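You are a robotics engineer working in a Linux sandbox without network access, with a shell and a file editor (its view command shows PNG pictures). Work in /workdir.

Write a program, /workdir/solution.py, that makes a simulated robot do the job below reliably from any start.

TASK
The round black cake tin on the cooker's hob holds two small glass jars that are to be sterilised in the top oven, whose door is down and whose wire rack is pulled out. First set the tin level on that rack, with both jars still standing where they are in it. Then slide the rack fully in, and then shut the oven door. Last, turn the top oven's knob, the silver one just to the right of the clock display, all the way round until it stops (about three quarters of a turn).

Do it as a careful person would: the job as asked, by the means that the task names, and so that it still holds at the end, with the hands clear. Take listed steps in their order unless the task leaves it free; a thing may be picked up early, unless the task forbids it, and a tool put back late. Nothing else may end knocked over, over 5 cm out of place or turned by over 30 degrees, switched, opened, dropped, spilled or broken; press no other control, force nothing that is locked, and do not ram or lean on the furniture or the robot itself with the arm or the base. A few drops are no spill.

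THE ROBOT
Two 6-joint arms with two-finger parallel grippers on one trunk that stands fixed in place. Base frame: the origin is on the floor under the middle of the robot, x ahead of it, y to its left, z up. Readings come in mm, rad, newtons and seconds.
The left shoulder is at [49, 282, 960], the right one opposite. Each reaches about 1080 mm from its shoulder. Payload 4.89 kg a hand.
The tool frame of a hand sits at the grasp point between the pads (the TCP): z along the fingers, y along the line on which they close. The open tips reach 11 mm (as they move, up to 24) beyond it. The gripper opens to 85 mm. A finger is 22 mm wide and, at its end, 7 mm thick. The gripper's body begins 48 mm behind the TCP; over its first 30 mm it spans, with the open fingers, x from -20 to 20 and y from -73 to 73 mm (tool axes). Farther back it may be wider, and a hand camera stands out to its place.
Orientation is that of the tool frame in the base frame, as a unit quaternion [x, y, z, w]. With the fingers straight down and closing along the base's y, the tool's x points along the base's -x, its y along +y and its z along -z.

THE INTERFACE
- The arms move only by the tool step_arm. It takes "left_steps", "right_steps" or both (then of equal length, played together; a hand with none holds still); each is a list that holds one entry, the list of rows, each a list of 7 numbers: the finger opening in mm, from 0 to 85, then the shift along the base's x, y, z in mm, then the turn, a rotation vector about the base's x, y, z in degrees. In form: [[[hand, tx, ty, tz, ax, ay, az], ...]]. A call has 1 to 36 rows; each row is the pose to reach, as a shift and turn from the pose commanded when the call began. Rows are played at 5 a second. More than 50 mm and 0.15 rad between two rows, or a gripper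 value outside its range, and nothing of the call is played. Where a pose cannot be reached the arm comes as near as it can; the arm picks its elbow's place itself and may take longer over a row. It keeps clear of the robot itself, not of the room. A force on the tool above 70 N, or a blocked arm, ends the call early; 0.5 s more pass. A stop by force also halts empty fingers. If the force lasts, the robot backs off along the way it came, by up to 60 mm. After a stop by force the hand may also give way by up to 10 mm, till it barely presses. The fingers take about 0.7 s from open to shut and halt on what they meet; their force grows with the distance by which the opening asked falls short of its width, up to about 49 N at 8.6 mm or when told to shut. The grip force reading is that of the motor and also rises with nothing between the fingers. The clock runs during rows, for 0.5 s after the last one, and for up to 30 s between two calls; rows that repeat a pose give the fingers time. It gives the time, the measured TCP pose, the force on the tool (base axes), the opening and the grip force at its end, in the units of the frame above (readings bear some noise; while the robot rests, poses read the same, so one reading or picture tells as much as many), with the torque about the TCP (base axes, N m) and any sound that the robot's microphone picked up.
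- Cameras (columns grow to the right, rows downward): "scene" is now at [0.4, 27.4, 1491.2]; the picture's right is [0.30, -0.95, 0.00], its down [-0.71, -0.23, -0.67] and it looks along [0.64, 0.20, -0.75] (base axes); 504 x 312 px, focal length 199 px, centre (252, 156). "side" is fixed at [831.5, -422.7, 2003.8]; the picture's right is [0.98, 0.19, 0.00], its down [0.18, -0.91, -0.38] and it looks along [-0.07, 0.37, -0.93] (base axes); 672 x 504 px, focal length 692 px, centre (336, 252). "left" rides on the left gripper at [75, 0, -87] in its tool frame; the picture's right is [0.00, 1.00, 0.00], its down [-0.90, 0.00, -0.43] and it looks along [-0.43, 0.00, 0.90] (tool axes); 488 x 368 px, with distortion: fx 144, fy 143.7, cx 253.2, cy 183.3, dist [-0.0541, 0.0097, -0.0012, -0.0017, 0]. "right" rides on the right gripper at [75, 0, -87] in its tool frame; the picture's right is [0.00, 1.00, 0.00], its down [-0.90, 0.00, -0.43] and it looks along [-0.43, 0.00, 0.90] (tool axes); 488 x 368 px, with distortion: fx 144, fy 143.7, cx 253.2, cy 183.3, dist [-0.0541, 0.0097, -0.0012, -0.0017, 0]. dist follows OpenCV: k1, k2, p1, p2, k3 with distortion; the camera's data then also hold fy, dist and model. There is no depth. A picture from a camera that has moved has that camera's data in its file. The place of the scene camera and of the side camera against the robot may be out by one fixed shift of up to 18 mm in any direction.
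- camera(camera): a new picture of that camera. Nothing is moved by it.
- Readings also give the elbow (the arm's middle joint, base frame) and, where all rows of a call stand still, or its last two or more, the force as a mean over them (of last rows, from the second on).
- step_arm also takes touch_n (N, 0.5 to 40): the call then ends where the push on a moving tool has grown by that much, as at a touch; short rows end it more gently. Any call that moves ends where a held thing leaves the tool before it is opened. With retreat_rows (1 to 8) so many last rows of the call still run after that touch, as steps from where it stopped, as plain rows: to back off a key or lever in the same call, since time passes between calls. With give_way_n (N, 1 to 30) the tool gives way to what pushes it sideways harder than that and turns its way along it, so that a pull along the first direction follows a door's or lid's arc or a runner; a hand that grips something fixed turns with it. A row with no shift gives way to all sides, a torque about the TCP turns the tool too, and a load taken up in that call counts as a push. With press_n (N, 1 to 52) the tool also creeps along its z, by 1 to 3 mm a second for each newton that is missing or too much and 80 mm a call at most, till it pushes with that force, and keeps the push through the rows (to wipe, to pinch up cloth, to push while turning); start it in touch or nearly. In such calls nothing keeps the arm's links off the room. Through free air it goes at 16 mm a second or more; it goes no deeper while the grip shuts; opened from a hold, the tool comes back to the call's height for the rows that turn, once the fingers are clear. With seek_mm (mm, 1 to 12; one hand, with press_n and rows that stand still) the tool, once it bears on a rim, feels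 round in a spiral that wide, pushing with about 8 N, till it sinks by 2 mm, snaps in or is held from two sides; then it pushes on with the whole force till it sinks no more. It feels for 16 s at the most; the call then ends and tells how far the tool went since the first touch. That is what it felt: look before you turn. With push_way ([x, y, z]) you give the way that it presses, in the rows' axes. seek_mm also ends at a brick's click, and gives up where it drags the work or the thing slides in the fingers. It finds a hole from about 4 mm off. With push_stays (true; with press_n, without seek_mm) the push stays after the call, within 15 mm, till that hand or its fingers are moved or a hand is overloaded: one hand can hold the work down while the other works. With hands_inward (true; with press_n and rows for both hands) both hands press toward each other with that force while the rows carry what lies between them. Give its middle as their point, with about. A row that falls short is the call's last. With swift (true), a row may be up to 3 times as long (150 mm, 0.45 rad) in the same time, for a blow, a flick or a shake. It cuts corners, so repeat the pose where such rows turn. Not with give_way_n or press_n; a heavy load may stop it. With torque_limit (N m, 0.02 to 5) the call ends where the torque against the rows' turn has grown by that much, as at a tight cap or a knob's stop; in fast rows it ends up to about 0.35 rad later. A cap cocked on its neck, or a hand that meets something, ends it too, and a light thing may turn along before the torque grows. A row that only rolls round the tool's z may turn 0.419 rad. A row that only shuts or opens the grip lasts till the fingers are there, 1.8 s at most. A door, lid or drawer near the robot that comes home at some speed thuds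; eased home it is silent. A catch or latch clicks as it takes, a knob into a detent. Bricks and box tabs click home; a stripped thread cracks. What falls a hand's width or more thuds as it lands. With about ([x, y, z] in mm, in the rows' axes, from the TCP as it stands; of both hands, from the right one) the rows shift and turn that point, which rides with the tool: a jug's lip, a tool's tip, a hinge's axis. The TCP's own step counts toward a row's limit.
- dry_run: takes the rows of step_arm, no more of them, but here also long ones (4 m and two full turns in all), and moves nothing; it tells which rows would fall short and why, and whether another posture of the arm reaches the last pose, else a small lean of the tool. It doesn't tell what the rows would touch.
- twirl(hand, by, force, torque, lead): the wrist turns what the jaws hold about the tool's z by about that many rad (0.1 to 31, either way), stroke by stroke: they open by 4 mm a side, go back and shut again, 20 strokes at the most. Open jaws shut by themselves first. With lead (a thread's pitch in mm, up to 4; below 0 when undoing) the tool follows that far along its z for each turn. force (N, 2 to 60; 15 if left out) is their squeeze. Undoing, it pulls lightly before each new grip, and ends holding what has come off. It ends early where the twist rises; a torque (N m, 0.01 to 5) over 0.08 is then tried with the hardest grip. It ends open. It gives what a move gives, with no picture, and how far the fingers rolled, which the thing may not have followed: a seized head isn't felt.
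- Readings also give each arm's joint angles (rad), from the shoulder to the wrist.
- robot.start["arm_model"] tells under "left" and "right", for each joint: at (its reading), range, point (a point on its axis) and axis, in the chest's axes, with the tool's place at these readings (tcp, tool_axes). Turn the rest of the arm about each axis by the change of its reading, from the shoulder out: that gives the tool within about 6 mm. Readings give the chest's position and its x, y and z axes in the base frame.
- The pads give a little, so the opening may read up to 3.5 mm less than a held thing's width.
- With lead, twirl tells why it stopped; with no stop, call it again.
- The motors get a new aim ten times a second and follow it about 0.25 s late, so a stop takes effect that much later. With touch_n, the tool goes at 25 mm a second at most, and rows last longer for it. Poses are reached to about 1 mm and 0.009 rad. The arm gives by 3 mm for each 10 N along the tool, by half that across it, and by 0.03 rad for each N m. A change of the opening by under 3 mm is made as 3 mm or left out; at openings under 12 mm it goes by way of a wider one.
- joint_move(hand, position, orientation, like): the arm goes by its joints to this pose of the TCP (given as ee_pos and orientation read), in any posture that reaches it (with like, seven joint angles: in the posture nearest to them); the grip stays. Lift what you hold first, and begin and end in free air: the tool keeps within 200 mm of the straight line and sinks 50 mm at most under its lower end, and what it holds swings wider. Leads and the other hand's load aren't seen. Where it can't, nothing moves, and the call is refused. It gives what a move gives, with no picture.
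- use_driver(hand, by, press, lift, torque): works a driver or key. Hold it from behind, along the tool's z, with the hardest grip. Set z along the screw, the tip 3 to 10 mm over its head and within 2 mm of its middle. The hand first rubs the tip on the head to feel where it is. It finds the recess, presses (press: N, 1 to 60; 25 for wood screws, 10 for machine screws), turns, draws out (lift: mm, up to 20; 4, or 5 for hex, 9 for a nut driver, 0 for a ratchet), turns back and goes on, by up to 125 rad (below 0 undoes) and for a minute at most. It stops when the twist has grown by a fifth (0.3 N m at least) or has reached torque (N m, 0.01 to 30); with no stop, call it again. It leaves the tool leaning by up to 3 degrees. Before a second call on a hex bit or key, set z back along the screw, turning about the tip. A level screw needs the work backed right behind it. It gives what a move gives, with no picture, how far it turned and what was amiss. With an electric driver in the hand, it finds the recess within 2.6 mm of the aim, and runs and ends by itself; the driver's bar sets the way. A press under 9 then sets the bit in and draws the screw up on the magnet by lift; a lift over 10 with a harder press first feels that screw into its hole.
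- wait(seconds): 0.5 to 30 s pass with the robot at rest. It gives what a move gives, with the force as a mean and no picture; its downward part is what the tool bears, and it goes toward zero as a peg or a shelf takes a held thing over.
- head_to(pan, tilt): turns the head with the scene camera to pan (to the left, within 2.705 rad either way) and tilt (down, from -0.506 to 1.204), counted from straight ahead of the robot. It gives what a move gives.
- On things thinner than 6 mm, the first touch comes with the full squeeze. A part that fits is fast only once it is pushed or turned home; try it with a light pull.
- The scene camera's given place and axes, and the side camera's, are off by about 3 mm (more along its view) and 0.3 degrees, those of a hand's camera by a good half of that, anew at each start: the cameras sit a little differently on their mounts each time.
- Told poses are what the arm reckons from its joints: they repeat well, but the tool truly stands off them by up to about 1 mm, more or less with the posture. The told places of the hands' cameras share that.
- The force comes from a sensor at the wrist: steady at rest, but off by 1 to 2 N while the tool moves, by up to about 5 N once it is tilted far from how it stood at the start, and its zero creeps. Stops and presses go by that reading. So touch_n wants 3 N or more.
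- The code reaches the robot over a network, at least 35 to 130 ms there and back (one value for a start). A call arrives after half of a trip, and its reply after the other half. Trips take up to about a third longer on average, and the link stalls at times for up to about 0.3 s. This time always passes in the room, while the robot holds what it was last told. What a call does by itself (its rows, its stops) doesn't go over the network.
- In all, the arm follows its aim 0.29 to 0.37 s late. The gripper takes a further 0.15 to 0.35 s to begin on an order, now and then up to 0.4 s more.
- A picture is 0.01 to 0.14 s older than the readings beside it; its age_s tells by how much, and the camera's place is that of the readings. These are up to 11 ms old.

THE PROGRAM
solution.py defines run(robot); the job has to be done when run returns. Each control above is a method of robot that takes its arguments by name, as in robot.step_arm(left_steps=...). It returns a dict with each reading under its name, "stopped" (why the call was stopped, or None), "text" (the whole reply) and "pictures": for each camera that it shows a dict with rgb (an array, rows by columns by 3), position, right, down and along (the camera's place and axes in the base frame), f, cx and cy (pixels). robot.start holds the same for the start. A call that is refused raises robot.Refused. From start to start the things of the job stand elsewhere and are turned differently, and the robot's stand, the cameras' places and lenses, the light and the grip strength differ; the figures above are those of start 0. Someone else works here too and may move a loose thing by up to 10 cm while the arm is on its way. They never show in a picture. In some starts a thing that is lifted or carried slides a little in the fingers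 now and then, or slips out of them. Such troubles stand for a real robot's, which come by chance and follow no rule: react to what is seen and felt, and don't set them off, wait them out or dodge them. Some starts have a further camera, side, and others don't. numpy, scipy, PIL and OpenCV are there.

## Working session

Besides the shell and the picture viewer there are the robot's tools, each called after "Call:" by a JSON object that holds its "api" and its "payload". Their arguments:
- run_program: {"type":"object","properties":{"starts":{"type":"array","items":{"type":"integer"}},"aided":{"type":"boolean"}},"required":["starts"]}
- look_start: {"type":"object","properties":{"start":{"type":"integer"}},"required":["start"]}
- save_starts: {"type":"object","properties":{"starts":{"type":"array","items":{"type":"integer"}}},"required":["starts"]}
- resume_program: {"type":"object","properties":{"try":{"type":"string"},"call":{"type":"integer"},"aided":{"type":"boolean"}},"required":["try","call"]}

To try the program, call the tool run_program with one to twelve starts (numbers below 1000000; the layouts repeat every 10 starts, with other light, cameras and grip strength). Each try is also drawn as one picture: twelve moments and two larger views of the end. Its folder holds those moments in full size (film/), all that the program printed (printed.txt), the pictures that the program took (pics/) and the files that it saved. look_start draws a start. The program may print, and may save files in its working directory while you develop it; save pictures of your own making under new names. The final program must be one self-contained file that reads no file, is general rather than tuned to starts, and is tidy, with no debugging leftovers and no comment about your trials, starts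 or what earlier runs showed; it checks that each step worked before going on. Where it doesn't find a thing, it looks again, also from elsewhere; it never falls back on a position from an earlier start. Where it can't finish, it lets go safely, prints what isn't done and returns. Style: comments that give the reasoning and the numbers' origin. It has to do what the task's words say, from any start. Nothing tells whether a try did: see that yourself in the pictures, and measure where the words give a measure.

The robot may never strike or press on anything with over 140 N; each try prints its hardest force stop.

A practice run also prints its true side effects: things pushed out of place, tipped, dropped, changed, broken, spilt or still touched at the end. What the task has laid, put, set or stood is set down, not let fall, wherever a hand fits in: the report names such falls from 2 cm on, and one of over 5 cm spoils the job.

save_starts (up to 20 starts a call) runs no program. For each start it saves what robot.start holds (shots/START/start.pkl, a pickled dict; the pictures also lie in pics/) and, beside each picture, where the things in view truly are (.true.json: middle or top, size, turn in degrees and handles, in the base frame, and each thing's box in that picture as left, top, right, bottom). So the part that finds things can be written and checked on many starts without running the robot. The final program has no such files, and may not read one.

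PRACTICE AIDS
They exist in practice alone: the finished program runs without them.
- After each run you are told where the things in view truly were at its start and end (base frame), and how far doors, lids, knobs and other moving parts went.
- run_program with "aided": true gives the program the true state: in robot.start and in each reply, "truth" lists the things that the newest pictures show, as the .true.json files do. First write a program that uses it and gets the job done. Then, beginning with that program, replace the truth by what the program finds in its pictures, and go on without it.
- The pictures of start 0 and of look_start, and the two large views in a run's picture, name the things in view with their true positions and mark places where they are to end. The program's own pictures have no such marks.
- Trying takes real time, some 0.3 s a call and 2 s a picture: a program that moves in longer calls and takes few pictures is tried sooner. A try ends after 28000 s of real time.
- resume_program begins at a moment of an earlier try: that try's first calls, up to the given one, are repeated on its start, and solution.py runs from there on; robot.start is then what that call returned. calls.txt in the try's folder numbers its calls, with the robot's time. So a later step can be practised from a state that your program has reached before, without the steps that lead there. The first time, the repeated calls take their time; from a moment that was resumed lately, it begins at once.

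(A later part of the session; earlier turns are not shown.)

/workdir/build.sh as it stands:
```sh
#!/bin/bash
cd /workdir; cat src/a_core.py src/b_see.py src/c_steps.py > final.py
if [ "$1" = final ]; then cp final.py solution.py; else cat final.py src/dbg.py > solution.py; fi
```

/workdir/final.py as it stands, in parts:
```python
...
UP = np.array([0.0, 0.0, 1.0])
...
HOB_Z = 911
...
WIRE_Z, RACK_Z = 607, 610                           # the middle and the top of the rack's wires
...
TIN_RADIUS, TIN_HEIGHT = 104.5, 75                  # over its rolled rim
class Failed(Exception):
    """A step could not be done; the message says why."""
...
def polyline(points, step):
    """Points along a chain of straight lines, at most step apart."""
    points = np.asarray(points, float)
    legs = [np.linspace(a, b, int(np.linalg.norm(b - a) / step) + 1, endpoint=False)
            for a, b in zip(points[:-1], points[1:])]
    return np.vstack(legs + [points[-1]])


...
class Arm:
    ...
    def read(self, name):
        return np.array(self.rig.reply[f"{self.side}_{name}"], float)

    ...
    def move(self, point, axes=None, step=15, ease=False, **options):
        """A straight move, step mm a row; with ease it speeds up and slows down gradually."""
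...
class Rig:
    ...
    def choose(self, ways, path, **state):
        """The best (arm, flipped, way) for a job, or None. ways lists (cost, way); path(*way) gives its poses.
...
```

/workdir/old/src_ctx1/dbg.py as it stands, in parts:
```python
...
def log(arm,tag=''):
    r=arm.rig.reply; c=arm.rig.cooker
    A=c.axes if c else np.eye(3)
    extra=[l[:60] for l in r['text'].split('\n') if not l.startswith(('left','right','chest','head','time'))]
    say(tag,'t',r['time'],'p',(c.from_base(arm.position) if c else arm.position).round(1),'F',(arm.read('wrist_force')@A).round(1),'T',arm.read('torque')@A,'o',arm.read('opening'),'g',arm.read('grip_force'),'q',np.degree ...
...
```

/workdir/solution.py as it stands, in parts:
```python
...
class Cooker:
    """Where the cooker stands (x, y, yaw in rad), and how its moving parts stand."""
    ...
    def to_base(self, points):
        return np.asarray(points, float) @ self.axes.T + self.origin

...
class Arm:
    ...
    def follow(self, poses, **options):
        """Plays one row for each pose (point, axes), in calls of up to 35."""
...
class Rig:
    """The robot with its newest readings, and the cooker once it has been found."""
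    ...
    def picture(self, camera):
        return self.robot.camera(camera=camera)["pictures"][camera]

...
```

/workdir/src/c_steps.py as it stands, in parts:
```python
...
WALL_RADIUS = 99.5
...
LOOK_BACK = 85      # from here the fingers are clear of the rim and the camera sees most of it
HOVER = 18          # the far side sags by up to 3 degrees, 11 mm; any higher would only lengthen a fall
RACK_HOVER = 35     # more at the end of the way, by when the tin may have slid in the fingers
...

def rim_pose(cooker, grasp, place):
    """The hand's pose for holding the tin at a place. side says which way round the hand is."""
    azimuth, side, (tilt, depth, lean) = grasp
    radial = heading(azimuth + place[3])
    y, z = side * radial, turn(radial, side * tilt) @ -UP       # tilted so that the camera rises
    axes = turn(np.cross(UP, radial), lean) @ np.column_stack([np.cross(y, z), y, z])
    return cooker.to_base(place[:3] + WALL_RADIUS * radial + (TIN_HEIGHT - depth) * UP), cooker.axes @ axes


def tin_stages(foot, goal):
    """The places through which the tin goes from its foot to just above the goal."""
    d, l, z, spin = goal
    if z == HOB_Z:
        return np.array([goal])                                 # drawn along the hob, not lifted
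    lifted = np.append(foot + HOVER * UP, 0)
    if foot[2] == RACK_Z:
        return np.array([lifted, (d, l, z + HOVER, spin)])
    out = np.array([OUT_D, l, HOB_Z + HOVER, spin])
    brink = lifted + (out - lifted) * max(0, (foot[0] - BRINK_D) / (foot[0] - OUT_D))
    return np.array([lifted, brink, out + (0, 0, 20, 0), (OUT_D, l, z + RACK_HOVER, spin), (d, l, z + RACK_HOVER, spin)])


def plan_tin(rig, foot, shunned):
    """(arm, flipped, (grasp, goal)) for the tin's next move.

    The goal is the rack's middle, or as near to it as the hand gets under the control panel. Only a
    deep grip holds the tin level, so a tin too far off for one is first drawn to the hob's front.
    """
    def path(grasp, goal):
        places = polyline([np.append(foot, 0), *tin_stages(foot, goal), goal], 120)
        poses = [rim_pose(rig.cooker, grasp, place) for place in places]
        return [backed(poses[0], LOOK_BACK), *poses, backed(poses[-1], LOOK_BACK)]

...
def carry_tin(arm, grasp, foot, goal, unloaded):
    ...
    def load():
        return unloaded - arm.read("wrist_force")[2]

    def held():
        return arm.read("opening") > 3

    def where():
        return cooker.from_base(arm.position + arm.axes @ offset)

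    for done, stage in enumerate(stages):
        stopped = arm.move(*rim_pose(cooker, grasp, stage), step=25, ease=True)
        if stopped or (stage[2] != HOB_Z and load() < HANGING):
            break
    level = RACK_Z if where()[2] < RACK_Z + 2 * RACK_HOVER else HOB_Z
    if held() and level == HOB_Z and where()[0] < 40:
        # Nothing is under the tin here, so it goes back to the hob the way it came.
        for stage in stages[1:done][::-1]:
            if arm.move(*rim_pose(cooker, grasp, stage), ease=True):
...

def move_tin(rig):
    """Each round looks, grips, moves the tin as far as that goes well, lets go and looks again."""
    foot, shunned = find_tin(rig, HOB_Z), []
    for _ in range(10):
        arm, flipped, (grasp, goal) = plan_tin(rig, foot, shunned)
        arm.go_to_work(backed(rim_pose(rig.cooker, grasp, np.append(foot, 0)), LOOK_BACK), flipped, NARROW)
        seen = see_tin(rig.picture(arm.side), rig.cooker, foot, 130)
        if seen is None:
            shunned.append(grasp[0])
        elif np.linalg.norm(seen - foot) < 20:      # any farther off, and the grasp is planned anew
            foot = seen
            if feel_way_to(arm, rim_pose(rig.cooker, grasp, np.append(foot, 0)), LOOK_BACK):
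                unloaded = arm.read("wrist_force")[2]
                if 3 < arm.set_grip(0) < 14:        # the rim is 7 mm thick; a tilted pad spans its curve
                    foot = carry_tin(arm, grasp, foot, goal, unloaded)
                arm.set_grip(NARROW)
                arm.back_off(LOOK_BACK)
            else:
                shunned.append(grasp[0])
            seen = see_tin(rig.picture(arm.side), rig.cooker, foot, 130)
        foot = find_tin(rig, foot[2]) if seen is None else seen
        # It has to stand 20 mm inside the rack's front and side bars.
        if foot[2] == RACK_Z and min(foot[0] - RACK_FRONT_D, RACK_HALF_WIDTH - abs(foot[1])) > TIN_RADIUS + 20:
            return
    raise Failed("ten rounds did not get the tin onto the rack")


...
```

View /workdir/runs/014_start3/film.png

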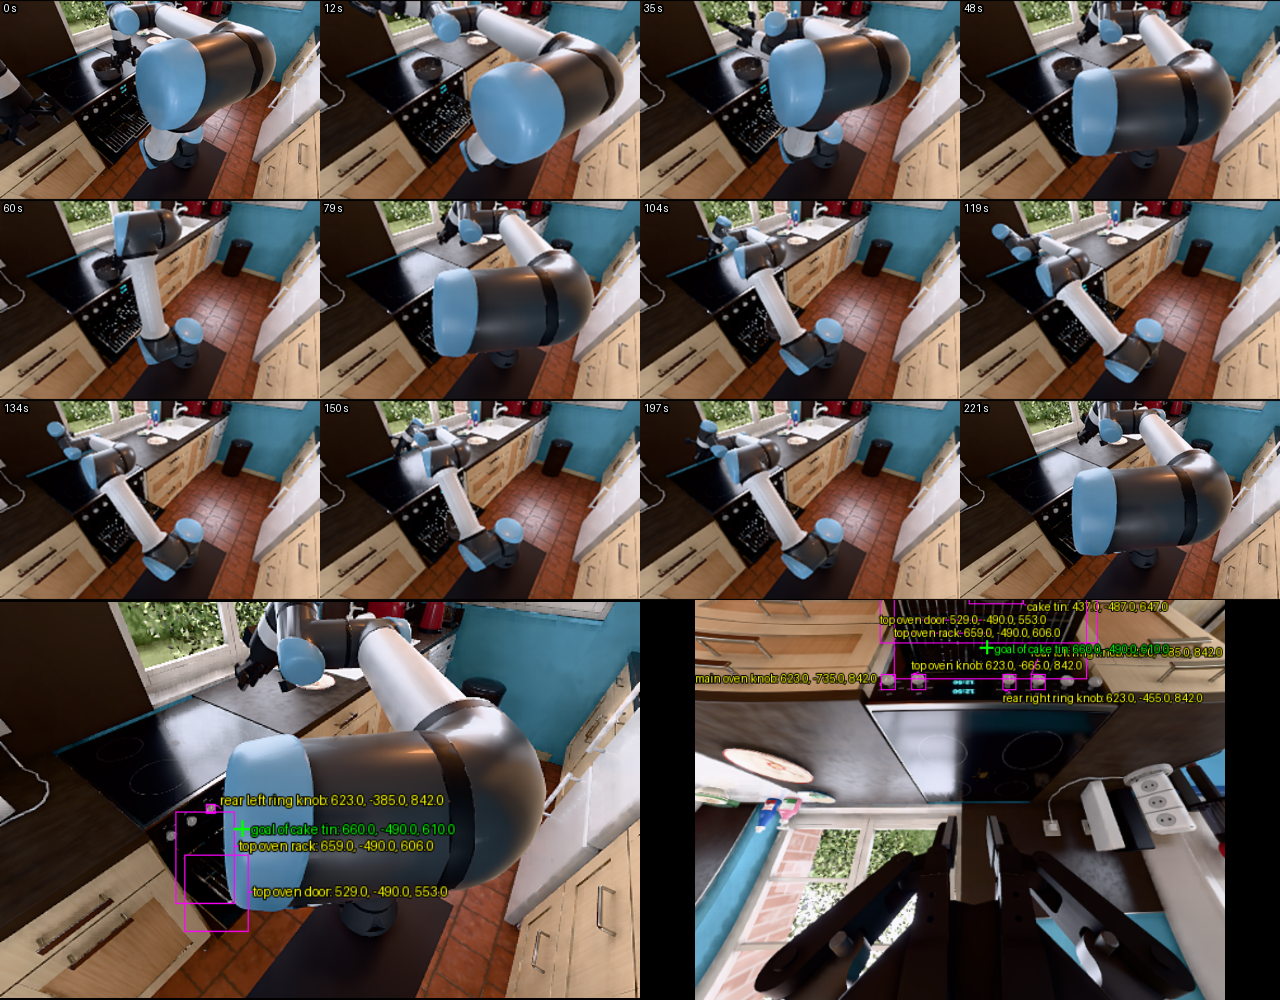

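```bash
cd /workdir; for s in 0 1 2; do echo == $s; grep -E "carry_tin|move_tin|TRUE|see_tin" runs/014_start$s/log.txt | sed -e 's/| rack.*knob[^|]*//' -e 's/ q \[[^]]*\]//' | cut -c1-190 | sed -n 3,32p; done; cat runs/014_start3/calls.txt | sed -n 10,24p
```

```text
== 0
    see_tin [145.6 -87.4 911. ] cpu 0.6
   TRUE  tin [144, -91, 948] tilt=0 |  jar [144, -58, 949] tilt=0 |  jar [144, -122, 949] tilt=0
    see_tin [144.3 -88.9 911. ] cpu 0.2
set_grip<move_tin            l 2 t 35.2 p [94.8, -2.5, 959.4] F [1.1, -1.4, 0.9] T [-0.36, -0.23, 0.06] o 8.0 
move<carry_tin               l 3 t 36.5 p [93.6, -1.9, 976.6] F [0.1, -0.0, -5.1] T [0.41, 0.33, -0.01] o 7.6 
move<carry_tin               l 5 t 38.3 p [46.6, 7.2, 976.7] F [0.2, -0.4, -4.9] T [0.45, 0.36, 0.03] o 7.6 
move<carry_tin               l 20 t 43.0 p [-241.5, 63.3, 998.0] F [0.4, 0.1, -4.9] T [0.27, 0.53, 0.03] o 7.6 
move<carry_tin               l 21 t 48.0 p [-241.2, 63.9, 692.8] F [0.3, 0.1, -4.7] T [0.25, 0.54, 0.03] o 7.6 
move<carry_tin               l 9 t 50.5 p [-126.3, 64.4, 692.9] F [-0.4, 0.4, -4.8] T [0.22, 0.46, -0.04] o 7.6 
move<carry_tin               l 19 t 54.4 p [-126.1, 63.7, 660.2] F [0.1, 0.1, -3.5] T [-0.08, 0.31, -0.04] o 7.6 ['stopped in row 16 (left hand): the force on the tool changed by as muc']
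move<carry_tin               l 2 t 55.5 p [-126.4, 63.7, 658.7] F [0.9, -0.9, -0.5] T [-0.45, -0.03, 0.05] o 7.6 
move<carry_tin               l 2 t 56.6 p [-127.4, 63.2, 658.2] F [-1.2, -0.8, 6.0] T [-0.48, -0.08, -0.08] o 7.6 
set_grip<move_tin            l 2 t 59.0 p [-127.7, 63.9, 658.5] F [-0.1, 0.2, 0.6] T [-0.11, 0.06, 0.01] o 26.0 
   TRUE  tin [-55, -2, 647] tilt=0 |  jar [-65, 29, 648] tilt=0 |  jar [-45, -31, 648] tilt=0
    see_tin [-56.3  -0.1 610. ] cpu 0.2
   TRUE  tin [-55, -2, 647] tilt=0 |  jar [-65, 29, 648] tilt=0 |  jar [-45, -31, 648] tilt=0
   TRUE  tin [204, -3, 647] tilt=0 |  jar [214, -33, 648] tilt=0 |  jar [193, 28, 648] tilt=0
   TRUE  tin [204, -3, 647] tilt=0 |  jar [214, -33, 648] tilt=0 |  jar [193, 28, 648] tilt=0
== 1
    see_tin [149.6 -92.9 911. ] cpu 0.7
   TRUE  tin [142, -93, 948] tilt=0 |  jar [142, -61, 949] tilt=0 |  jar [142, -125, 949] tilt=0
    see_tin [142.2 -91.7 911. ] cpu 0.2
set_grip<move_tin            r 2 t 27.0 p [43.3, -92.4, 959.3] F [0.5, 1.2, 1.5] T [0.23, -0.08, -0.09] o 7.7 
move<carry_tin               r 3 t 28.4 p [42.4, -91.0, 976.0] F [1.3, 1.2, -5.7] T [-0.2, 0.75, -0.05] o 7.7 
move<carry_tin               r 4 t 29.9 p [0.2, -79.5, 977.7] F [1.7, 1.4, -4.9] T [-0.18, 0.81, -0.06] o 7.7 
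move<carry_tin               r 19 t 34.5 p [-264.6, 0.1, 996.5] F [1.7, 1.2, -4.9] T [-0.14, 0.8, -0.05] o 7.7 
move<carry_tin               r 21 t 39.5 p [-264.3, 0.1, 693.2] F [1.1, 1.4, -4.4] T [-0.15, 0.74, -0.02] o 7.7 
move<carry_tin               r 10 t 42.2 p [-124.5, -0.7, 693.0] F [0.4, 1.5, -4.8] T [-0.18, 0.65, 0.02] o 7.7 
move<carry_tin               r 19 t 46.2 p [-124.3, -0.6, 659.0] F [0.8, 1.5, -3.6] T [-0.32, 0.54, -0.02] o 7.7 ['stopped in row 17 (right hand): the force on the tool changed by as mu']
move<carry_tin               r 2 t 47.4 p [-124.3, 0.1, 658.3] F [1.3, 1.1, 1.7] T [-0.74, 0.19, 0.02] o 7.7 
move<carry_tin               r 2 t 48.5 p [-124.0, 0.4, 658.2] F [2.7, -1.1, 7.4] T [-1.28, 0.19, 0.07] o 7.7 
set_grip<move_tin            r 2 t 51.4 p [-124.9, 0.2, 658.4] F [1.2, 1.3, 0.9] T [-0.15, 0.19, -0.02] o 26.0 
   TRUE  tin [-27, 2, 647] tilt=0 |  jar [-29, 33, 648] tilt=0 |  jar [-27, -31, 648] tilt=0
    see_tin [-24.9   3.3 610. ] cpu 0.2
   TRUE  tin [-27, 2, 647] tilt=0 |  jar [-29, 33, 648] tilt=0 |  jar [-27, -31, 648] tilt=0
   TRUE  tin [235, 1, 647] tilt=0 |  jar [234, -32, 648] tilt=0 |  jar [233, 32, 648] tilt=0
   TRUE  tin [235, 1, 647] tilt=0 |  jar [234, -32, 648] tilt=0 |  jar [233, 32, 648] tilt=0
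== 2
    see_tin [ 218.6 -132.5  911. ] cpu 0.4
   TRUE  tin [223, -143, 948] tilt=0 |  jar [224, -111, 949] tilt=0 |  jar [223, -175, 949] tilt=0
    see_tin [ 224.6 -142.2  911. ] cpu 0.2
set_grip<move_tin            l 2 t 31.5 p [154.5, -72.3, 957.5] F [0.4, -0.5, 0.7] T [-0.16, 0.15, -0.17] o 5.6 
move<carry_tin               l 12 t 34.6 p [29.7, 37.9, 957.4] F [2.3, -1.1, 2.5] T [-0.51, -0.21, 0.0] o 5.6 
move<carry_tin               l 5 t 35.7 p [29.7, 37.9, 957.4] F [1.6, -0.6, 0.6] T [-0.26, -0.09, -0.01] o 5.6 ['stopped in row 3 (left hand): the force on the tool changed by as much']
move<carry_tin               l 2 t 36.8 p [29.7, 37.9, 957.4] F [-0.3, 1.7, 6.4] T [-0.24, -0.27, 0.02] o 5.6 
set_grip<move_tin            l 2 t 39.0 p [29.7, 38.0, 957.4] F [0.8, 0.2, 0.0] T [-0.03, 0.11, -0.04] o 26.0 
   TRUE  tin [100, -30, 948] tilt=0 |  jar [100, 1, 949] tilt=0 |  jar [100, -63, 949] tilt=0
    see_tin [100.8 -30.4 911. ] cpu 0.2
   TRUE  tin [100, -30, 948] tilt=0 |  jar [100, 1, 949] tilt=0 |  jar [100, -63, 949] tilt=0
    see_tin [ 98.7 -31.6 911. ] cpu 0.2
set_grip<move_tin            r 2 t 63.8 p [3.1, -56.5, 958.8] F [-0.2, -1.8, 4.5] T [0.83, 0.2, -0.04] o 6.8 
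move<carry_tin               r 3 t 65.1 p [1.5, -57.6, 976.2] F [0.5, -0.1, -5.8] T [-0.14, 0.52, -0.02] o 6.8 
move<carry_tin               r 2 t 66.2 p [3.2, -57.6, 977.6] F [-0.1, -0.4, -5.8] T [-0.1, 0.5, 0.0] o 6.8 
move<carry_tin               r 18 t 70.5 p [-261.3, -25.8, 996.9] F [0.3, -0.7, -5.1] T [-0.0, 0.59, 0.02] o 6.8 
move<carry_tin               r 21 t 75.4 p [-260.1, -25.6, 692.6] F [-0.3, -0.8, -4.8] T [0.0, 0.47, 0.04] o 6.8 
move<carry_tin               r 12 t 78.5 p [-96.5, -26.1, 693.5] F [-0.9, -0.8, -5.4] T [-0.05, 0.4, 0.09] o 6.8 
move<carry_tin               r 20 t 82.5 p [-96.7, -26.3, 658.7] F [-0.4, -0.7, -4.1] T [0.03, 0.4, 0.0] o 6.8 ['stopped in row 17 (right hand): the force on the tool changed by as mu']
move<carry_tin               r 2 t 83.6 p [-96.6, -25.3, 658.0] F [-0.0, -1.7, 2.1] T [0.5, 0.34, 0.0] o 6.8 
move<carry_tin               r 2 t 84.7 p [-96.7, -25.2, 658.0] F [-0.9, -2.7, 5.0] T [0.88, 0.13, 0.15] o 6.8 
set_grip<move_tin            r 2 t 87.5 p [-97.4, -25.5, 658.3] F [-0.6, -0.3, 0.5] T [0.08, -0.09, 0.09] o 26.4 
   TRUE  tin [-4, 2, 647] tilt=0 |  jar [-5, 34, 648] tilt=0 |  jar [-3, -31, 648] tilt=0
    see_tin [ -2.7   0.4 610. ] cpu 0.3
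   TRUE  tin [-4, 2, 647] tilt=0 |  jar [-5, 34, 648] tilt=0 |  jar [-3, -31, 648] tilt=0
   TRUE  tin [255, 1, 647] tilt=0 |  jar [255, -33, 648] tilt=0 |  jar [253, 31, 648] tilt=0
   TRUE  tin [255, 1, 647] tilt=0 |  jar [255, -33, 648] tilt=0 |  jar [253, 31, 648] tilt=0
10 43.7 s joint_move
11 47.8 s step_arm
12 47.8 s camera
13 54.7 s step_arm
14 54.8 s camera
15 56.0 s step_arm
16 60.3 s step_arm
17 61.9 s step_arm
18 63.2 s step_arm
19 64.6 s step_arm
20 68.7 s step_arm
21 70.3 s step_arm
22 72.9 s step_arm
23 73.0 s camera
24 78.9 s step_arm
```

```bash
cd /workdir; grep -E -A1 "^(carry [lr]|lift|down|carry t)" runs/010_start3/log.txt | grep -v "^--" | sed -e 's/| rack.*knob[^|]*//' | cut -c1-200 | head -14; ls runs/014_start3/film
```

```text
carry right False (np.float64(39.87819649846493), (0, 30, 2), 225, 1, -1, 0, 0)
pre t 23.4 p [  70.5 -161.3 1015.8] F [-0.3 -1.3 -0.6] T [ 0.21 -0.06 -0.01] o 26.5 g 0.0 q [-31, 28, 74, 102, 88, 14] 
lift t 32.0 p [  72.2 -159.9  990.1] F [ 0.3  0.1 -5.7] T [-0.35  0.47 -0.03] o 4.9 g 32.2 q [-31, 29, 76, 105, 88, 14] 
       lifted  tin [146, -95, 981] tilt=1 |  jar [145, -128, 982] tilt=1 |  jar [148, -63, 981] tilt=1
carry t 37.1 p [-235.4  -71.2  991.4] F [ 0.8 -0.7 -6.3] T [-0.27  0.51 -0.02] o 4.9 g 32.7 q [-44, -16, 126, 110, 88, 1] 
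       carry  tin [-161, -6, 982] tilt=1 |  jar [-163, -40, 983] tilt=1 |  jar [-160, 26, 982] tilt=1
carry t 42.0 p [-235.   -70.5  677.3] F [ 0.2 -0.5 -5.8] T [-0.3   0.44  0.01] o 4.9 g 32.2 q [-44, 34, 144, 179, 88, 1] 
       carry  tin [-161, -6, 669] tilt=0 |  jar [-163, -39, 669] tilt=0 |  jar [-159, 27, 669] tilt=0
carry t 44.6 p [-120.6  -70.1  676.7] F [ 0.  -0.7 -6. ] T [-0.27  0.4  -0.02] o 4.9 g 31.9 q [-34, 38, 127, 165, 88, 12] 
       carry  tin [-47, -5, 666] tilt=2 |  jar [-49, -38, 666] tilt=2 |  jar [-45, 28, 667] tilt=2
down t 47.4 p [-120.6  -70.5  658.3] F [ 0.2 -0.2 -3.7] T [-0.25 -0.01  0.05] o 4.9 g 32.6 q [-34, 41, 127, 169, 88, 11] ['stopped in row 11 (right hand): the force on the tool change']
open t 49.0 p [-120.6  -70.2  658. ] F [ 0.2  0.  -0.1] T [ 0.03  0.01 -0.01] o 25.9 g 0.0 q [-34, 41, 126, 167, 88, 11] 
00_0s.png
01_12s.png
02_35s.png
03_48s.png
04_60s.png
05_79s.png
06_104s.png
07_119s.png
08_134s.png
09_150s.png
10_197s.png
11_221s.png
```

```bash
cd /workdir; cat > e2.py <<'EOF'

def run(robot):
    rig=Rig(robot); rig.cooker=Cooker(651.3,-487.,np.radians(.34)); arm=rig.arms['right']; arm.grip=0
    here=arm.position; point=rig.cooker.to_base((-264.5,0,995))
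    shares=(1-np.cos(np.pi*np.linspace(0,1,19)[1:]))/2
    poses=[(here+s*(point-here),arm.axes) for s in shares]
    rig.picture('right')
    for a,b in ((0,5),(5,7),(7,8),(8,9),(9,10),(10,11),(11,13),(13,18)):
        st=arm.follow(poses[a:b]); rig.picture('right')
        if st: break
EOF
cat solution.py e2.py > /tmp/x.py; cp /tmp/x.py solution.py
```

```text
(no output)
```

Call:
{"api": "resume_program", "payload": {"try": "014_start3", "call": 19, "aided": true}}

```text
start 3: the program ran to its end; ended at 76 s after 17 calls; force stops 0; side effects: cake tin is still touched; picture: runs/015_start3/film.png
truly, at the start (base frame, mm): cake tin middle [790.0, -580.0, 948.0], turned -180.0 degrees; top oven rack top [650.0, -490.0, 610.0], turned -90.0 degrees; top oven rack middle [649.0, -490.0, 606.0], slid to 260.0 (shut 0.0, open 260.0); top oven door middle [529.0, -490.0, 553.0], turned to 88.0 degrees (shut 0.0, open 88.0); top oven knob middle [623.0, -665.0, 842.0], turned to -0.0 degrees (shut 0.0, open 280.0); rear right ring knob middle [623.0, -455.0, 842.0], turned to -0.0 degrees (shut 0.0, open 200.0); rear left ring knob middle [623.0, -385.0, 842.0], turned to -0.0 degrees (shut 0.0, open 200.0); front right ring knob middle [623.0, -315.0, 842.0], turned to -0.0 degrees (shut 0.0, open 200.0); yoghurt jar middle [790.0, -548.0, 949.0], turned -180.0 degrees; yoghurt jar middle [790.0, -612.0, 949.0], turned 180.0 degrees; front left ring knob middle [623.0, -245.0, 842.0], turned to -0.0 degrees (shut 0.0, open 200.0); main oven knob middle [623.0, -735.0, 842.0], turned to -0.0 degrees (shut 0.0, open 280.0)
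truly, at the end (base frame, mm): cake tin middle [479.0, -489.0, 941.0], turned 177.0 degrees; top oven rack top [650.0, -490.0, 610.0], turned -90.0 degrees; top oven rack middle [649.0, -490.0, 606.0], slid to 260.0 (shut 0.0, open 260.0); top oven door middle [529.0, -490.0, 553.0], turned to 88.0 degrees (shut 0.0, open 88.0); top oven knob middle [623.0, -665.0, 842.0], turned to -0.0 degrees (shut 0.0, open 280.0); yoghurt jar middle [538.0, -456.0, 928.0], turned -174.0 degrees; yoghurt jar middle [543.0, -509.0, 928.0], turned 179.0 degrees; rear right ring knob middle [623.0, -455.0, 842.0], turned to -0.0 degrees (shut 0.0, open 200.0); rear left ring knob middle [623.0, -385.0, 842.0], turned to -0.0 degrees (shut 0.0, open 200.0); front right ring knob middle [623.0, -315.0, 842.0], turned to -0.0 degrees (shut 0.0, open 200.0); front left ring knob middle [623.0, -245.0, 842.0], turned to -0.0 degrees (shut 0.0, open 200.0); main oven knob middle [623.0, -735.0, 842.0], turned to -0.0 degrees (shut 0.0, open 280.0)
truly, parts that move: top oven rack slides from 0 (shut) to 260 (open) mm: 260 at the start, 260 to 260 on the way, 260 at the end; top oven door turns from 0 (shut) to 88 (open) degrees: 88 at the start, 88 to 88 on the way, 88 at the end; top oven knob turns from 0 (shut) to 280 (open) degrees: -0 at the start, -0 to -0 on the way, -0 at the end; rear right ring knob turns from 0 (shut) to 200 (open) degrees: -0 at the start, -0 to -0 on the way, -0 at the end; rear left ring knob turns from 0 (shut) to 200 (open) degrees: -0 at the start, -0 to -0 on the way, -0 at the end; front right ring knob turns from 0 (shut) to 200 (open) degrees: -0 at the start, -0 to -0 on the way, -0 at the end; front left ring knob turns from 0 (shut) to 200 (open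) degrees: -0 at the start, -0 to -0 on the way, -0 at the end; main oven knob turns from 0 (shut) to 280 (open) degrees: -0 at the start, -0 to -0 on the way, -0 at the end
```

```bash
cd /workdir; d=$(ls -d runs/* | tail -1); echo $d; sed -e 's/| rack.*knob[^|]*//' -e 's/ q \[[^]]*\]//' $d/log.txt | cut -c1-220
```

```text
runs/015_start3
   TRUE  tin [98, -86, 965] tilt=1 |  jar [97, -118, 966] tilt=1 |  jar [100, -54, 965] tilt=1
                             r 6 t 66.5 p [-47.2, -69.6, 978.4] F [0.9, -0.8, -5.8] T [0.17, 0.7, 0.02] o 6.8 
   TRUE  tin [51, -71, 969] tilt=1 |  jar [49, -102, 969] tilt=1 |  jar [52, -38, 969] tilt=1
                             r 3 t 67.8 p [-86.5, -57.0, 981.5] F [-0.3, -0.4, -5.1] T [0.08, 0.52, -0.05] o 6.8 
   TRUE  tin [11, -58, 971] tilt=1 |  jar [10, -90, 972] tilt=1 |  jar [14, -26, 972] tilt=1
                             r 2 t 69.0 p [-108.4, -50.4, 985.4] F [-0.1, -0.5, -0.5] T [0.01, -0.33, -0.23] o 8.4 
   TRUE  tin [-11, -55, 954] tilt=3 |  jar [-8, -79, 955] tilt=3 |  jar [-6, -17, 953] tilt=3
                             r 2 t 70.1 p [-131.5, -41.8, 984.4] F [2.3, -1.6, 0.9] T [0.16, -0.81, -0.29] o 8.4 
   TRUE  tin [-34, -46, 953] tilt=3 |  jar [-31, -70, 954] tilt=3 |  jar [-29, -7, 953] tilt=3
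                             r 2 t 71.2 p [-155.5, -35.4, 984.9] F [0.3, -1.3, 0.1] T [0.02, -0.45, -0.31] o 10.5 
   TRUE  tin [-56, -35, 950] tilt=1 |  jar [-52, -59, 950] tilt=1 |  jar [-52, 4, 950] tilt=1
                             r 2 t 72.5 p [-177.0, -26.9, 989.3] F [0.3, -0.2, 1.6] T [-0.05, -0.34, 0.0] o 9.2 
   TRUE  tin [-77, -26, 951] tilt=2 |  jar [-73, -49, 951] tilt=2 |  jar [-75, 14, 952] tilt=2
                             r 3 t 73.8 p [-217.8, -15.1, 989.4] F [0.4, -0.5, -5.0] T [0.0, 0.68, -0.03] o 9.7 
   TRUE  tin [-129, -15, 929] tilt=15 |  jar [-71, 17, 913] tilt=15 |  jar [-66, -36, 912] tilt=15
                             r 6 t 75.9 p [-265.1, -0.3, 996.3] F [0.5, -0.0, -4.8] T [0.01, 0.7, 0.02] o 9.7 
   TRUE  tin [-172, -1, 941] tilt=12 |  jar [-113, 32, 928] tilt=12 |  jar [-108, -21, 928] tilt=12
```

```bash
cd /workdir; python - <<'EOF'
p='src/c_steps.py'; s=open(p).read()
old=s[s.index("HOVER = 18 "):s.index("def rim_pose")]
new='''HOVER = 30          # the carrying height: sagged and slid by 6 degrees, the far side hangs 21 mm lower
BRINK_D = 100       # the foremost place at which the hob bears the whole tin
EDGE_D = -75        # up to here the hob would still catch the far side of a slipping tin
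OUT_D = -165        # here the tin passes the knobs with 28 mm to spare
HANGING = 4.4       # N; tin and jars weigh 5.7 N, and about half of that while one side rests on something


'''
s=s.replace(old,new)
old=s[s.index("def tin_stages"):s.index("def plan_tin")]
new='''def tin_stages(foot, goal):
    """The places through which the tin goes to just above the goal, each with whether it is felt on the way.

    That is so wherever it hangs close above the hob or the rack: if it slips there, it can still be saved.
    """
    d, l, z, spin = goal
    if z == HOB_Z:
        return [(goal, False)]      # drawn along the hob, not lifted
    stages = [((*foot + HOVER / 2 * UP, 0), False), ((*foot + HOVER * UP, 0), True)]
    if foot[2] == HOB_Z:
        stages += [((EDGE_D, l, HOB_Z + HOVER, spin), True), ((OUT_D, l, HOB_Z + HOVER, spin), False),
                   ((OUT_D, l, z + 3 * HOVER, spin), False), ((OUT_D, l, z + HOVER, spin), True)]
    return stages + [((d, l, z + HOVER, spin), True)]


'''
s=s.replace(old,new)
s=s.replace("places = polyline([np.append(foot, 0), *tin_stages(foot, goal), goal], 120)","places = polyline([(*foot, 0), *(place for place, _ in tin_stages(foot, goal)), goal], 120)")
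s=s.replace("np.append(foot, 0)","(*foot, 0)")
s=s.replace("return cooker.to_base(place[:3] + WALL_RADIUS * radial + (TIN_HEIGHT - depth) * UP), cooker.axes @ axes","return cooker.to_base(WALL_RADIUS * radial + (TIN_HEIGHT - depth) * UP + place[:3]), cooker.axes @ axes")
old=s[s.index("    for done, stage in enumerate(stages):"):s.index("def move_tin")]
new='''    opening = None
    for place, felt in stages:
        pose = rim_pose(cooker, grasp, place)
        if felt:
            # A slip takes the weight off the hand, and the rim then wedges the fingers apart.
            if arm.move(*pose, touch_n=3.5) or load() < HANGING or abs(arm.read("opening") - opening) > 0.6:
                break
        elif arm.move(*pose, step=25, ease=True):
            break
        opening = arm.read("opening") if opening is None else opening
    level = HOB_Z if where()[2] > HOB_Z - HOVER else RACK_Z
    if not held():
        if where()[2] > level + 2 * HOVER or (level == HOB_Z and where()[0] < 0):
            raise Failed("the tin fell out of the fingers")
        return np.append(where()[:2], level)
    if level == HOB_Z and where()[0] < BRINK_D - 40:
        # So near the edge it cannot be let go, so it first goes back the way it came.
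        arm.move(*rim_pose(cooker, grasp, stages[1][0]), touch_n=20)
    arm.move(arm.position - (where()[2] - level + 10) * UP, step=2.5, touch_n=4)
    # The sagging side lands first. Small steps follow till the hand presses on the tin, which so stands flat.
    for _ in range(12):
        if load() < -3:
            break
        arm.move(arm.position - 2.5 * UP)
    if where()[2] > level + 1.5 * HOVER or (level == HOB_Z and where()[0] < 20):
        raise Failed("the tin is stuck where it cannot be set down, so the hand keeps hold of it")
    return np.append(where()[:2], level)


'''
s=s.replace(old,new)
open(p,'w').write(s)
EOF
./build.sh; for n in 0 3 8; do OMP_NUM_THREADS=1 python sim.py $n 2>&1 | grep -E "==|choose.*610|Stopp|Error|line" | head -7 | cut -c1-150; done
cat > tl2.py <<'EOF'
import sys,re,glob
for d in sys.argv[1:]:
    print('==',d)
    for l in open(d+'/log.txt'):
        if 'see_handle' in l: break
        if re.search('carry_tin|move_tin|TRUE|see_tin|choose.*(610|911)|feel_way',l):
            l=re.sub(r'\| rack.*knob[^|]*','',l); l=re.sub(r' q \[[^]]*\]','',l); l=re.sub(r' T \[[^]]*\]','',l); l=re.sub(r' +',' ',l)
            l=re.sub(r'stopped in row (\d+) \(\w+ hand\): the ','STOP\\1 ',l).replace('np.float64','').replace('move<carry_tin','c')
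            print(l.rstrip()[:150])
EOF
```

```text
== layout 0 time 136 calls 50 cpu 3 tin [-50.   0. 610.]
    choose ('left', False, ((120, -1, (30, 27, 2)), (-50, 0, 610, 0)), 25.7) 810 cpu 1.4
== layout 3 time 193 calls 56 cpu 4 tin [-25.   0. 610.]
    choose ('right', False, ((180, -1, (20, 29, 2)), (-25, 0, 610, 0)), 31.9) 2673 cpu 0.6
== layout 8 time 171 calls 62 cpu 3 tin [-25.   0. 610.]
    choose ('right', False, ((210, 1, (30, 27, 2)), (-25, 0, 610, 0)), 38.3) 1080 cpu 0.4
```

Call:
{"api": "run_program", "payload": {"starts": [0,3,2,12], "aided": true}}

```text
start 0: the program ran to its end; ended at 198 s after 69 calls; force stops 0; side effects: none; picture: runs/016_start0/film.png
truly, at the start (base frame, mm): cake tin middle [966.0, 151.0, 948.0], turned -135.0 degrees; top oven rack top [806.0, 113.0, 610.0], turned -45.0 degrees; top oven rack middle [805.0, 112.0, 606.0], slid to 260.0 (shut 0.0, open 260.0); top oven door middle [720.0, 27.0, 553.0], turned to 88.0 degrees (shut 0.0, open 88.0); top oven knob middle [911.0, -30.0, 842.0], turned to -0.0 degrees (shut 0.0, open 280.0); front left ring knob middle [614.0, 267.0, 842.0], turned to -0.0 degrees (shut 0.0, open 200.0); front right ring knob middle [663.0, 218.0, 842.0], turned to -0.0 degrees (shut 0.0, open 200.0); rear left ring knob middle [713.0, 168.0, 842.0], turned to -0.0 degrees (shut 0.0, open 200.0); rear right ring knob middle [762.0, 119.0, 842.0], turned to -0.0 degrees (shut 0.0, open 200.0); yoghurt jar middle [943.0, 174.0, 949.0], turned -135.0 degrees; yoghurt jar middle [989.0, 129.0, 949.0], turned -135.0 degrees
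truly, at the end (base frame, mm): cake tin middle [948.0, 258.0, 647.0], turned -117.0 degrees; top oven rack top [990.0, 297.0, 610.0], turned -45.0 degrees; top oven rack middle [989.0, 296.0, 606.0], slid to -0.0 (shut 0.0, open 260.0); top oven door middle [802.0, 109.0, 670.0], turned to 0.0 degrees (shut 0.0, open 88.0); top oven knob middle [911.0, -30.0, 842.0], turned to 280.0 degrees (shut 0.0, open 280.0); socket tower middle [523.0, 778.0, 1031.0], turned -75.0 degrees; front left ring knob middle [614.0, 267.0, 842.0], turned to -0.0 degrees (shut 0.0, open 200.0); telephone box middle [721.0, 764.0, 1052.0], turned -115.0 degrees; end unit drawer middle [581.0, 637.0, 772.0], slid to 0.0 (shut 0.0, open 450.0); front right ring knob middle [663.0, 218.0, 842.0], turned to -0.0 degrees (shut 0.0, open 200.0); socket tower cord middle [776.0, 711.0, 925.0]; charging lead middle [364.0, 767.0, 834.0]
truly, parts that move: top oven rack slides from 0 (shut) to 260 (open) mm: 260 at the start, -0 to 260 on the way, -0 at the end; top oven door turns from 0 (shut) to 88 (open) degrees: 88 at the start, 0 to 88 on the way, 0 at the end; top oven knob turns from 0 (shut) to 280 (open) degrees: -0 at the start, -0 to 280 on the way, 280 at the end; front left ring knob turns from 0 (shut) to 200 (open) degrees: -0 at the start, -0 to -0 on the way, -0 at the end; front right ring knob turns from 0 (shut) to 200 (open) degrees: -0 at the start, -0 to -0 on the way, -0 at the end; rear left ring knob turns from 0 (shut) to 200 (open) degrees: -0 at the start, -0 to -0 on the way, -0 at the end; rear right ring knob turns from 0 (shut) to 200 (open) degrees: -0 at the start, -0 to -0 on the way, -0 at the end; end unit drawer slides from 0 (shut) to 450 (open) mm: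 0 at the start, 0 to 0 on the way, 0 at the end
The tin is in the oven, the door is shut and the knob is at its stop.

start 3: the program ran to its end; ended at 225 s after 68 calls; force stops 0; side effects: none; picture: runs/016_start3/film.png
truly, at the start (base frame, mm): cake tin middle [790.0, -580.0, 948.0], turned -180.0 degrees; top oven rack top [650.0, -490.0, 610.0], turned -90.0 degrees; top oven rack middle [649.0, -490.0, 606.0], slid to 260.0 (shut 0.0, open 260.0); top oven door middle [529.0, -490.0, 553.0], turned to 88.0 degrees (shut 0.0, open 88.0); top oven knob middle [623.0, -665.0, 842.0], turned to -0.0 degrees (shut 0.0, open 280.0); rear right ring knob middle [623.0, -455.0, 842.0], turned to -0.0 degrees (shut 0.0, open 200.0); rear left ring knob middle [623.0, -385.0, 842.0], turned to -0.0 degrees (shut 0.0, open 200.0); front right ring knob middle [623.0, -315.0, 842.0], turned to -0.0 degrees (shut 0.0, open 200.0); yoghurt jar middle [790.0, -548.0, 949.0], turned -180.0 degrees; yoghurt jar middle [790.0, -612.0, 949.0], turned 180.0 degrees; front left ring knob middle [623.0, -245.0, 842.0], turned to -0.0 degrees (shut 0.0, open 200.0); main oven knob middle [623.0, -735.0, 842.0], turned to -0.0 degrees (shut 0.0, open 280.0)
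truly, at the end (base frame, mm): cake tin middle [885.0, -487.0, 647.0], turned 177.0 degrees; top oven rack middle [909.0, -490.0, 606.0], slid to 0.0 (shut 0.0, open 260.0); top oven door middle [644.0, -490.0, 670.0], turned to 0.0 degrees (shut 0.0, open 88.0); top oven knob middle [623.0, -665.0, 842.0], turned to 280.0 degrees (shut 0.0, open 280.0)
truly, parts that move: top oven rack slides from 0 (shut) to 260 (open) mm: 260 at the start, 0 to 260 on the way, 0 at the end; top oven door turns from 0 (shut) to 88 (open) degrees: 88 at the start, -0 to 88 on the way, 0 at the end; top oven knob turns from 0 (shut) to 280 (open) degrees: -0 at the start, -0 to 280 on the way, 280 at the end; rear right ring knob turns from 0 (shut) to 200 (open) degrees: -0 at the start, -0 to -0 on the way, -0 at the end; rear left ring knob turns from 0 (shut) to 200 (open) degrees: -0 at the start, -0 to -0 on the way, -0 at the end; front right ring knob turns from 0 (shut) to 200 (open) degrees: -0 at the start, -0 to -0 on the way, -0 at the end; front left ring knob turns from 0 (shut) to 200 (open) degrees: -0 at the start, -0 to -0 on the way, -0 at the end; main oven knob turns from 0 (shut) to 280 (open) degrees: -0 at the start, -0 to -0 on the way, -0 at the end
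The tin is in the oven, the door is shut and the knob is at its stop.

start 2: the program ran to its end; ended at 235 s after 85 calls; force stops 0; side effects: none; picture: runs/016_start2/film.png
truly, at the start (base frame, mm): cake tin middle [1025.0, 205.0, 948.0], turned -135.0 degrees; top oven rack top [771.0, 148.0, 610.0], turned -45.0 degrees; top oven rack middle [770.0, 148.0, 606.0], slid to 260.0 (shut 0.0, open 260.0); top oven door middle [685.0, 63.0, 553.0], turned to 88.0 degrees (shut 0.0, open 88.0); top oven knob middle [875.0, 5.0, 842.0], turned to 0.0 degrees (shut 0.0, open 280.0); front left ring knob middle [578.0, 302.0, 842.0], turned to -0.0 degrees (shut 0.0, open 200.0); front right ring knob middle [628.0, 253.0, 842.0], turned to -0.0 degrees (shut 0.0, open 200.0); rear left ring knob middle [677.0, 203.0, 842.0], turned to -0.0 degrees (shut 0.0, open 200.0); rear right ring knob middle [727.0, 154.0, 842.0], turned to -0.0 degrees (shut 0.0, open 200.0)
truly, at the end (base frame, mm): cake tin middle [948.0, 327.0, 647.0], turned -134.0 degrees; top oven rack middle [954.0, 332.0, 606.0], slid to -0.0 (shut 0.0, open 260.0); top oven door middle [767.0, 144.0, 670.0], turned to 0.0 degrees (shut 0.0, open 88.0); top oven knob middle [875.0, 5.0, 842.0], turned to 280.0 degrees (shut 0.0, open 280.0); front left ring knob middle [578.0, 302.0, 842.0], turned to -0.0 degrees (shut 0.0, open 200.0); socket tower middle [488.0, 813.0, 1031.0], turned -75.0 degrees; front right ring knob middle [628.0, 253.0, 842.0], turned to -0.0 degrees (shut 0.0, open 200.0); telephone box middle [686.0, 799.0, 1052.0], turned -115.0 degrees; end unit drawer middle [545.0, 673.0, 772.0], slid to 0.0 (shut 0.0, open 450.0); socket tower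 cord middle [740.0, 746.0, 925.0]; rear left ring knob middle [677.0, 203.0, 842.0], turned to -0.0 degrees (shut 0.0, open 200.0)
truly, parts that move: top oven rack slides from 0 (shut) to 260 (open) mm: 260 at the start, -0 to 260 on the way, -0 at the end; top oven door turns from 0 (shut) to 88 (open) degrees: 88 at the start, -0 to 88 on the way, 0 at the end; top oven knob turns from 0 (shut) to 280 (open) degrees: 0 at the start, 0 to 280 on the way, 280 at the end; front left ring knob turns from 0 (shut) to 200 (open) degrees: -0 at the start, -0 to -0 on the way, -0 at the end; front right ring knob turns from 0 (shut) to 200 (open) degrees: -0 at the start, -0 to -0 on the way, -0 at the end; rear left ring knob turns from 0 (shut) to 200 (open) degrees: -0 at the start, -0 to -0 on the way, -0 at the end; rear right ring knob turns from 0 (shut) to 200 (open) degrees: -0 at the start, -0 to -0 on the way, -0 at the end; end unit drawer slides from 0 (shut) to 450 (open) mm: 0 at the start, 0 to 0 on the way, 0 at the end
The tin is in the oven, the door is shut and the knob is at its stop.

start 12: the program ran to its end; ended at 252 s after 89 calls; force stops 0; side effects: none; picture: runs/016_start12/film.png
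truly, at the start (base frame, mm): cake tin middle [1025.0, 205.0, 948.0], turned -135.0 degrees; top oven rack top [771.0, 148.0, 610.0], turned -45.0 degrees; top oven rack middle [770.0, 148.0, 606.0], slid to 260.0 (shut 0.0, open 260.0); top oven door middle [685.0, 63.0, 553.0], turned to 88.0 degrees (shut 0.0, open 88.0); top oven knob middle [875.0, 5.0, 842.0], turned to -0.0 degrees (shut 0.0, open 280.0); front left ring knob middle [578.0, 302.0, 842.0], turned to -0.0 degrees (shut 0.0, open 200.0); front right ring knob middle [628.0, 253.0, 842.0], turned to -0.0 degrees (shut 0.0, open 200.0); rear left ring knob middle [677.0, 203.0, 842.0], turned to 0.0 degrees (shut 0.0, open 200.0); rear right ring knob middle [727.0, 154.0, 842.0], turned to -0.0 degrees (shut 0.0, open 200.0)
truly, at the end (base frame, mm): cake tin middle [946.0, 331.0, 647.0], turned -131.0 degrees; top oven rack middle [954.0, 332.0, 606.0], slid to -0.0 (shut 0.0, open 260.0); top oven door middle [767.0, 144.0, 670.0], turned to 0.0 degrees (shut 0.0, open 88.0); top oven knob middle [875.0, 5.0, 842.0], turned to 280.0 degrees (shut 0.0, open 280.0); front left ring knob middle [578.0, 302.0, 842.0], turned to -0.0 degrees (shut 0.0, open 200.0); socket tower middle [488.0, 813.0, 1031.0], turned -75.0 degrees; front right ring knob middle [628.0, 253.0, 842.0], turned to -0.0 degrees (shut 0.0, open 200.0); telephone box middle [686.0, 799.0, 1052.0], turned -115.0 degrees; end unit drawer middle [545.0, 673.0, 772.0], slid to 0.0 (shut 0.0, open 450.0); socket tower cord middle [740.0, 746.0, 925.0]; rear left ring knob middle [677.0, 203.0, 842.0], turned to 0.0 degrees (shut 0.0, open 200.0)
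truly, parts that move: top oven rack slides from 0 (shut) to 260 (open) mm: 260 at the start, -0 to 260 on the way, -0 at the end; top oven door turns from 0 (shut) to 88 (open) degrees: 88 at the start, -0 to 88 on the way, 0 at the end; top oven knob turns from 0 (shut) to 280 (open) degrees: -0 at the start, -0 to 280 on the way, 280 at the end; front left ring knob turns from 0 (shut) to 200 (open) degrees: -0 at the start, -0 to -0 on the way, -0 at the end; front right ring knob turns from 0 (shut) to 200 (open) degrees: -0 at the start, -0 to -0 on the way, -0 at the end; rear left ring knob turns from 0 (shut) to 200 (open) degrees: 0 at the start, 0 to 0 on the way, 0 at the end; rear right ring knob turns from 0 (shut) to 200 (open) degrees: -0 at the start, -0 to -0 on the way, -0 at the end; end unit drawer slides from 0 (shut) to 450 (open) mm: 0 at the start, 0 to 0 on the way, 0 at the end
The tin is in the oven, the door is shut and the knob is at its stop.
```

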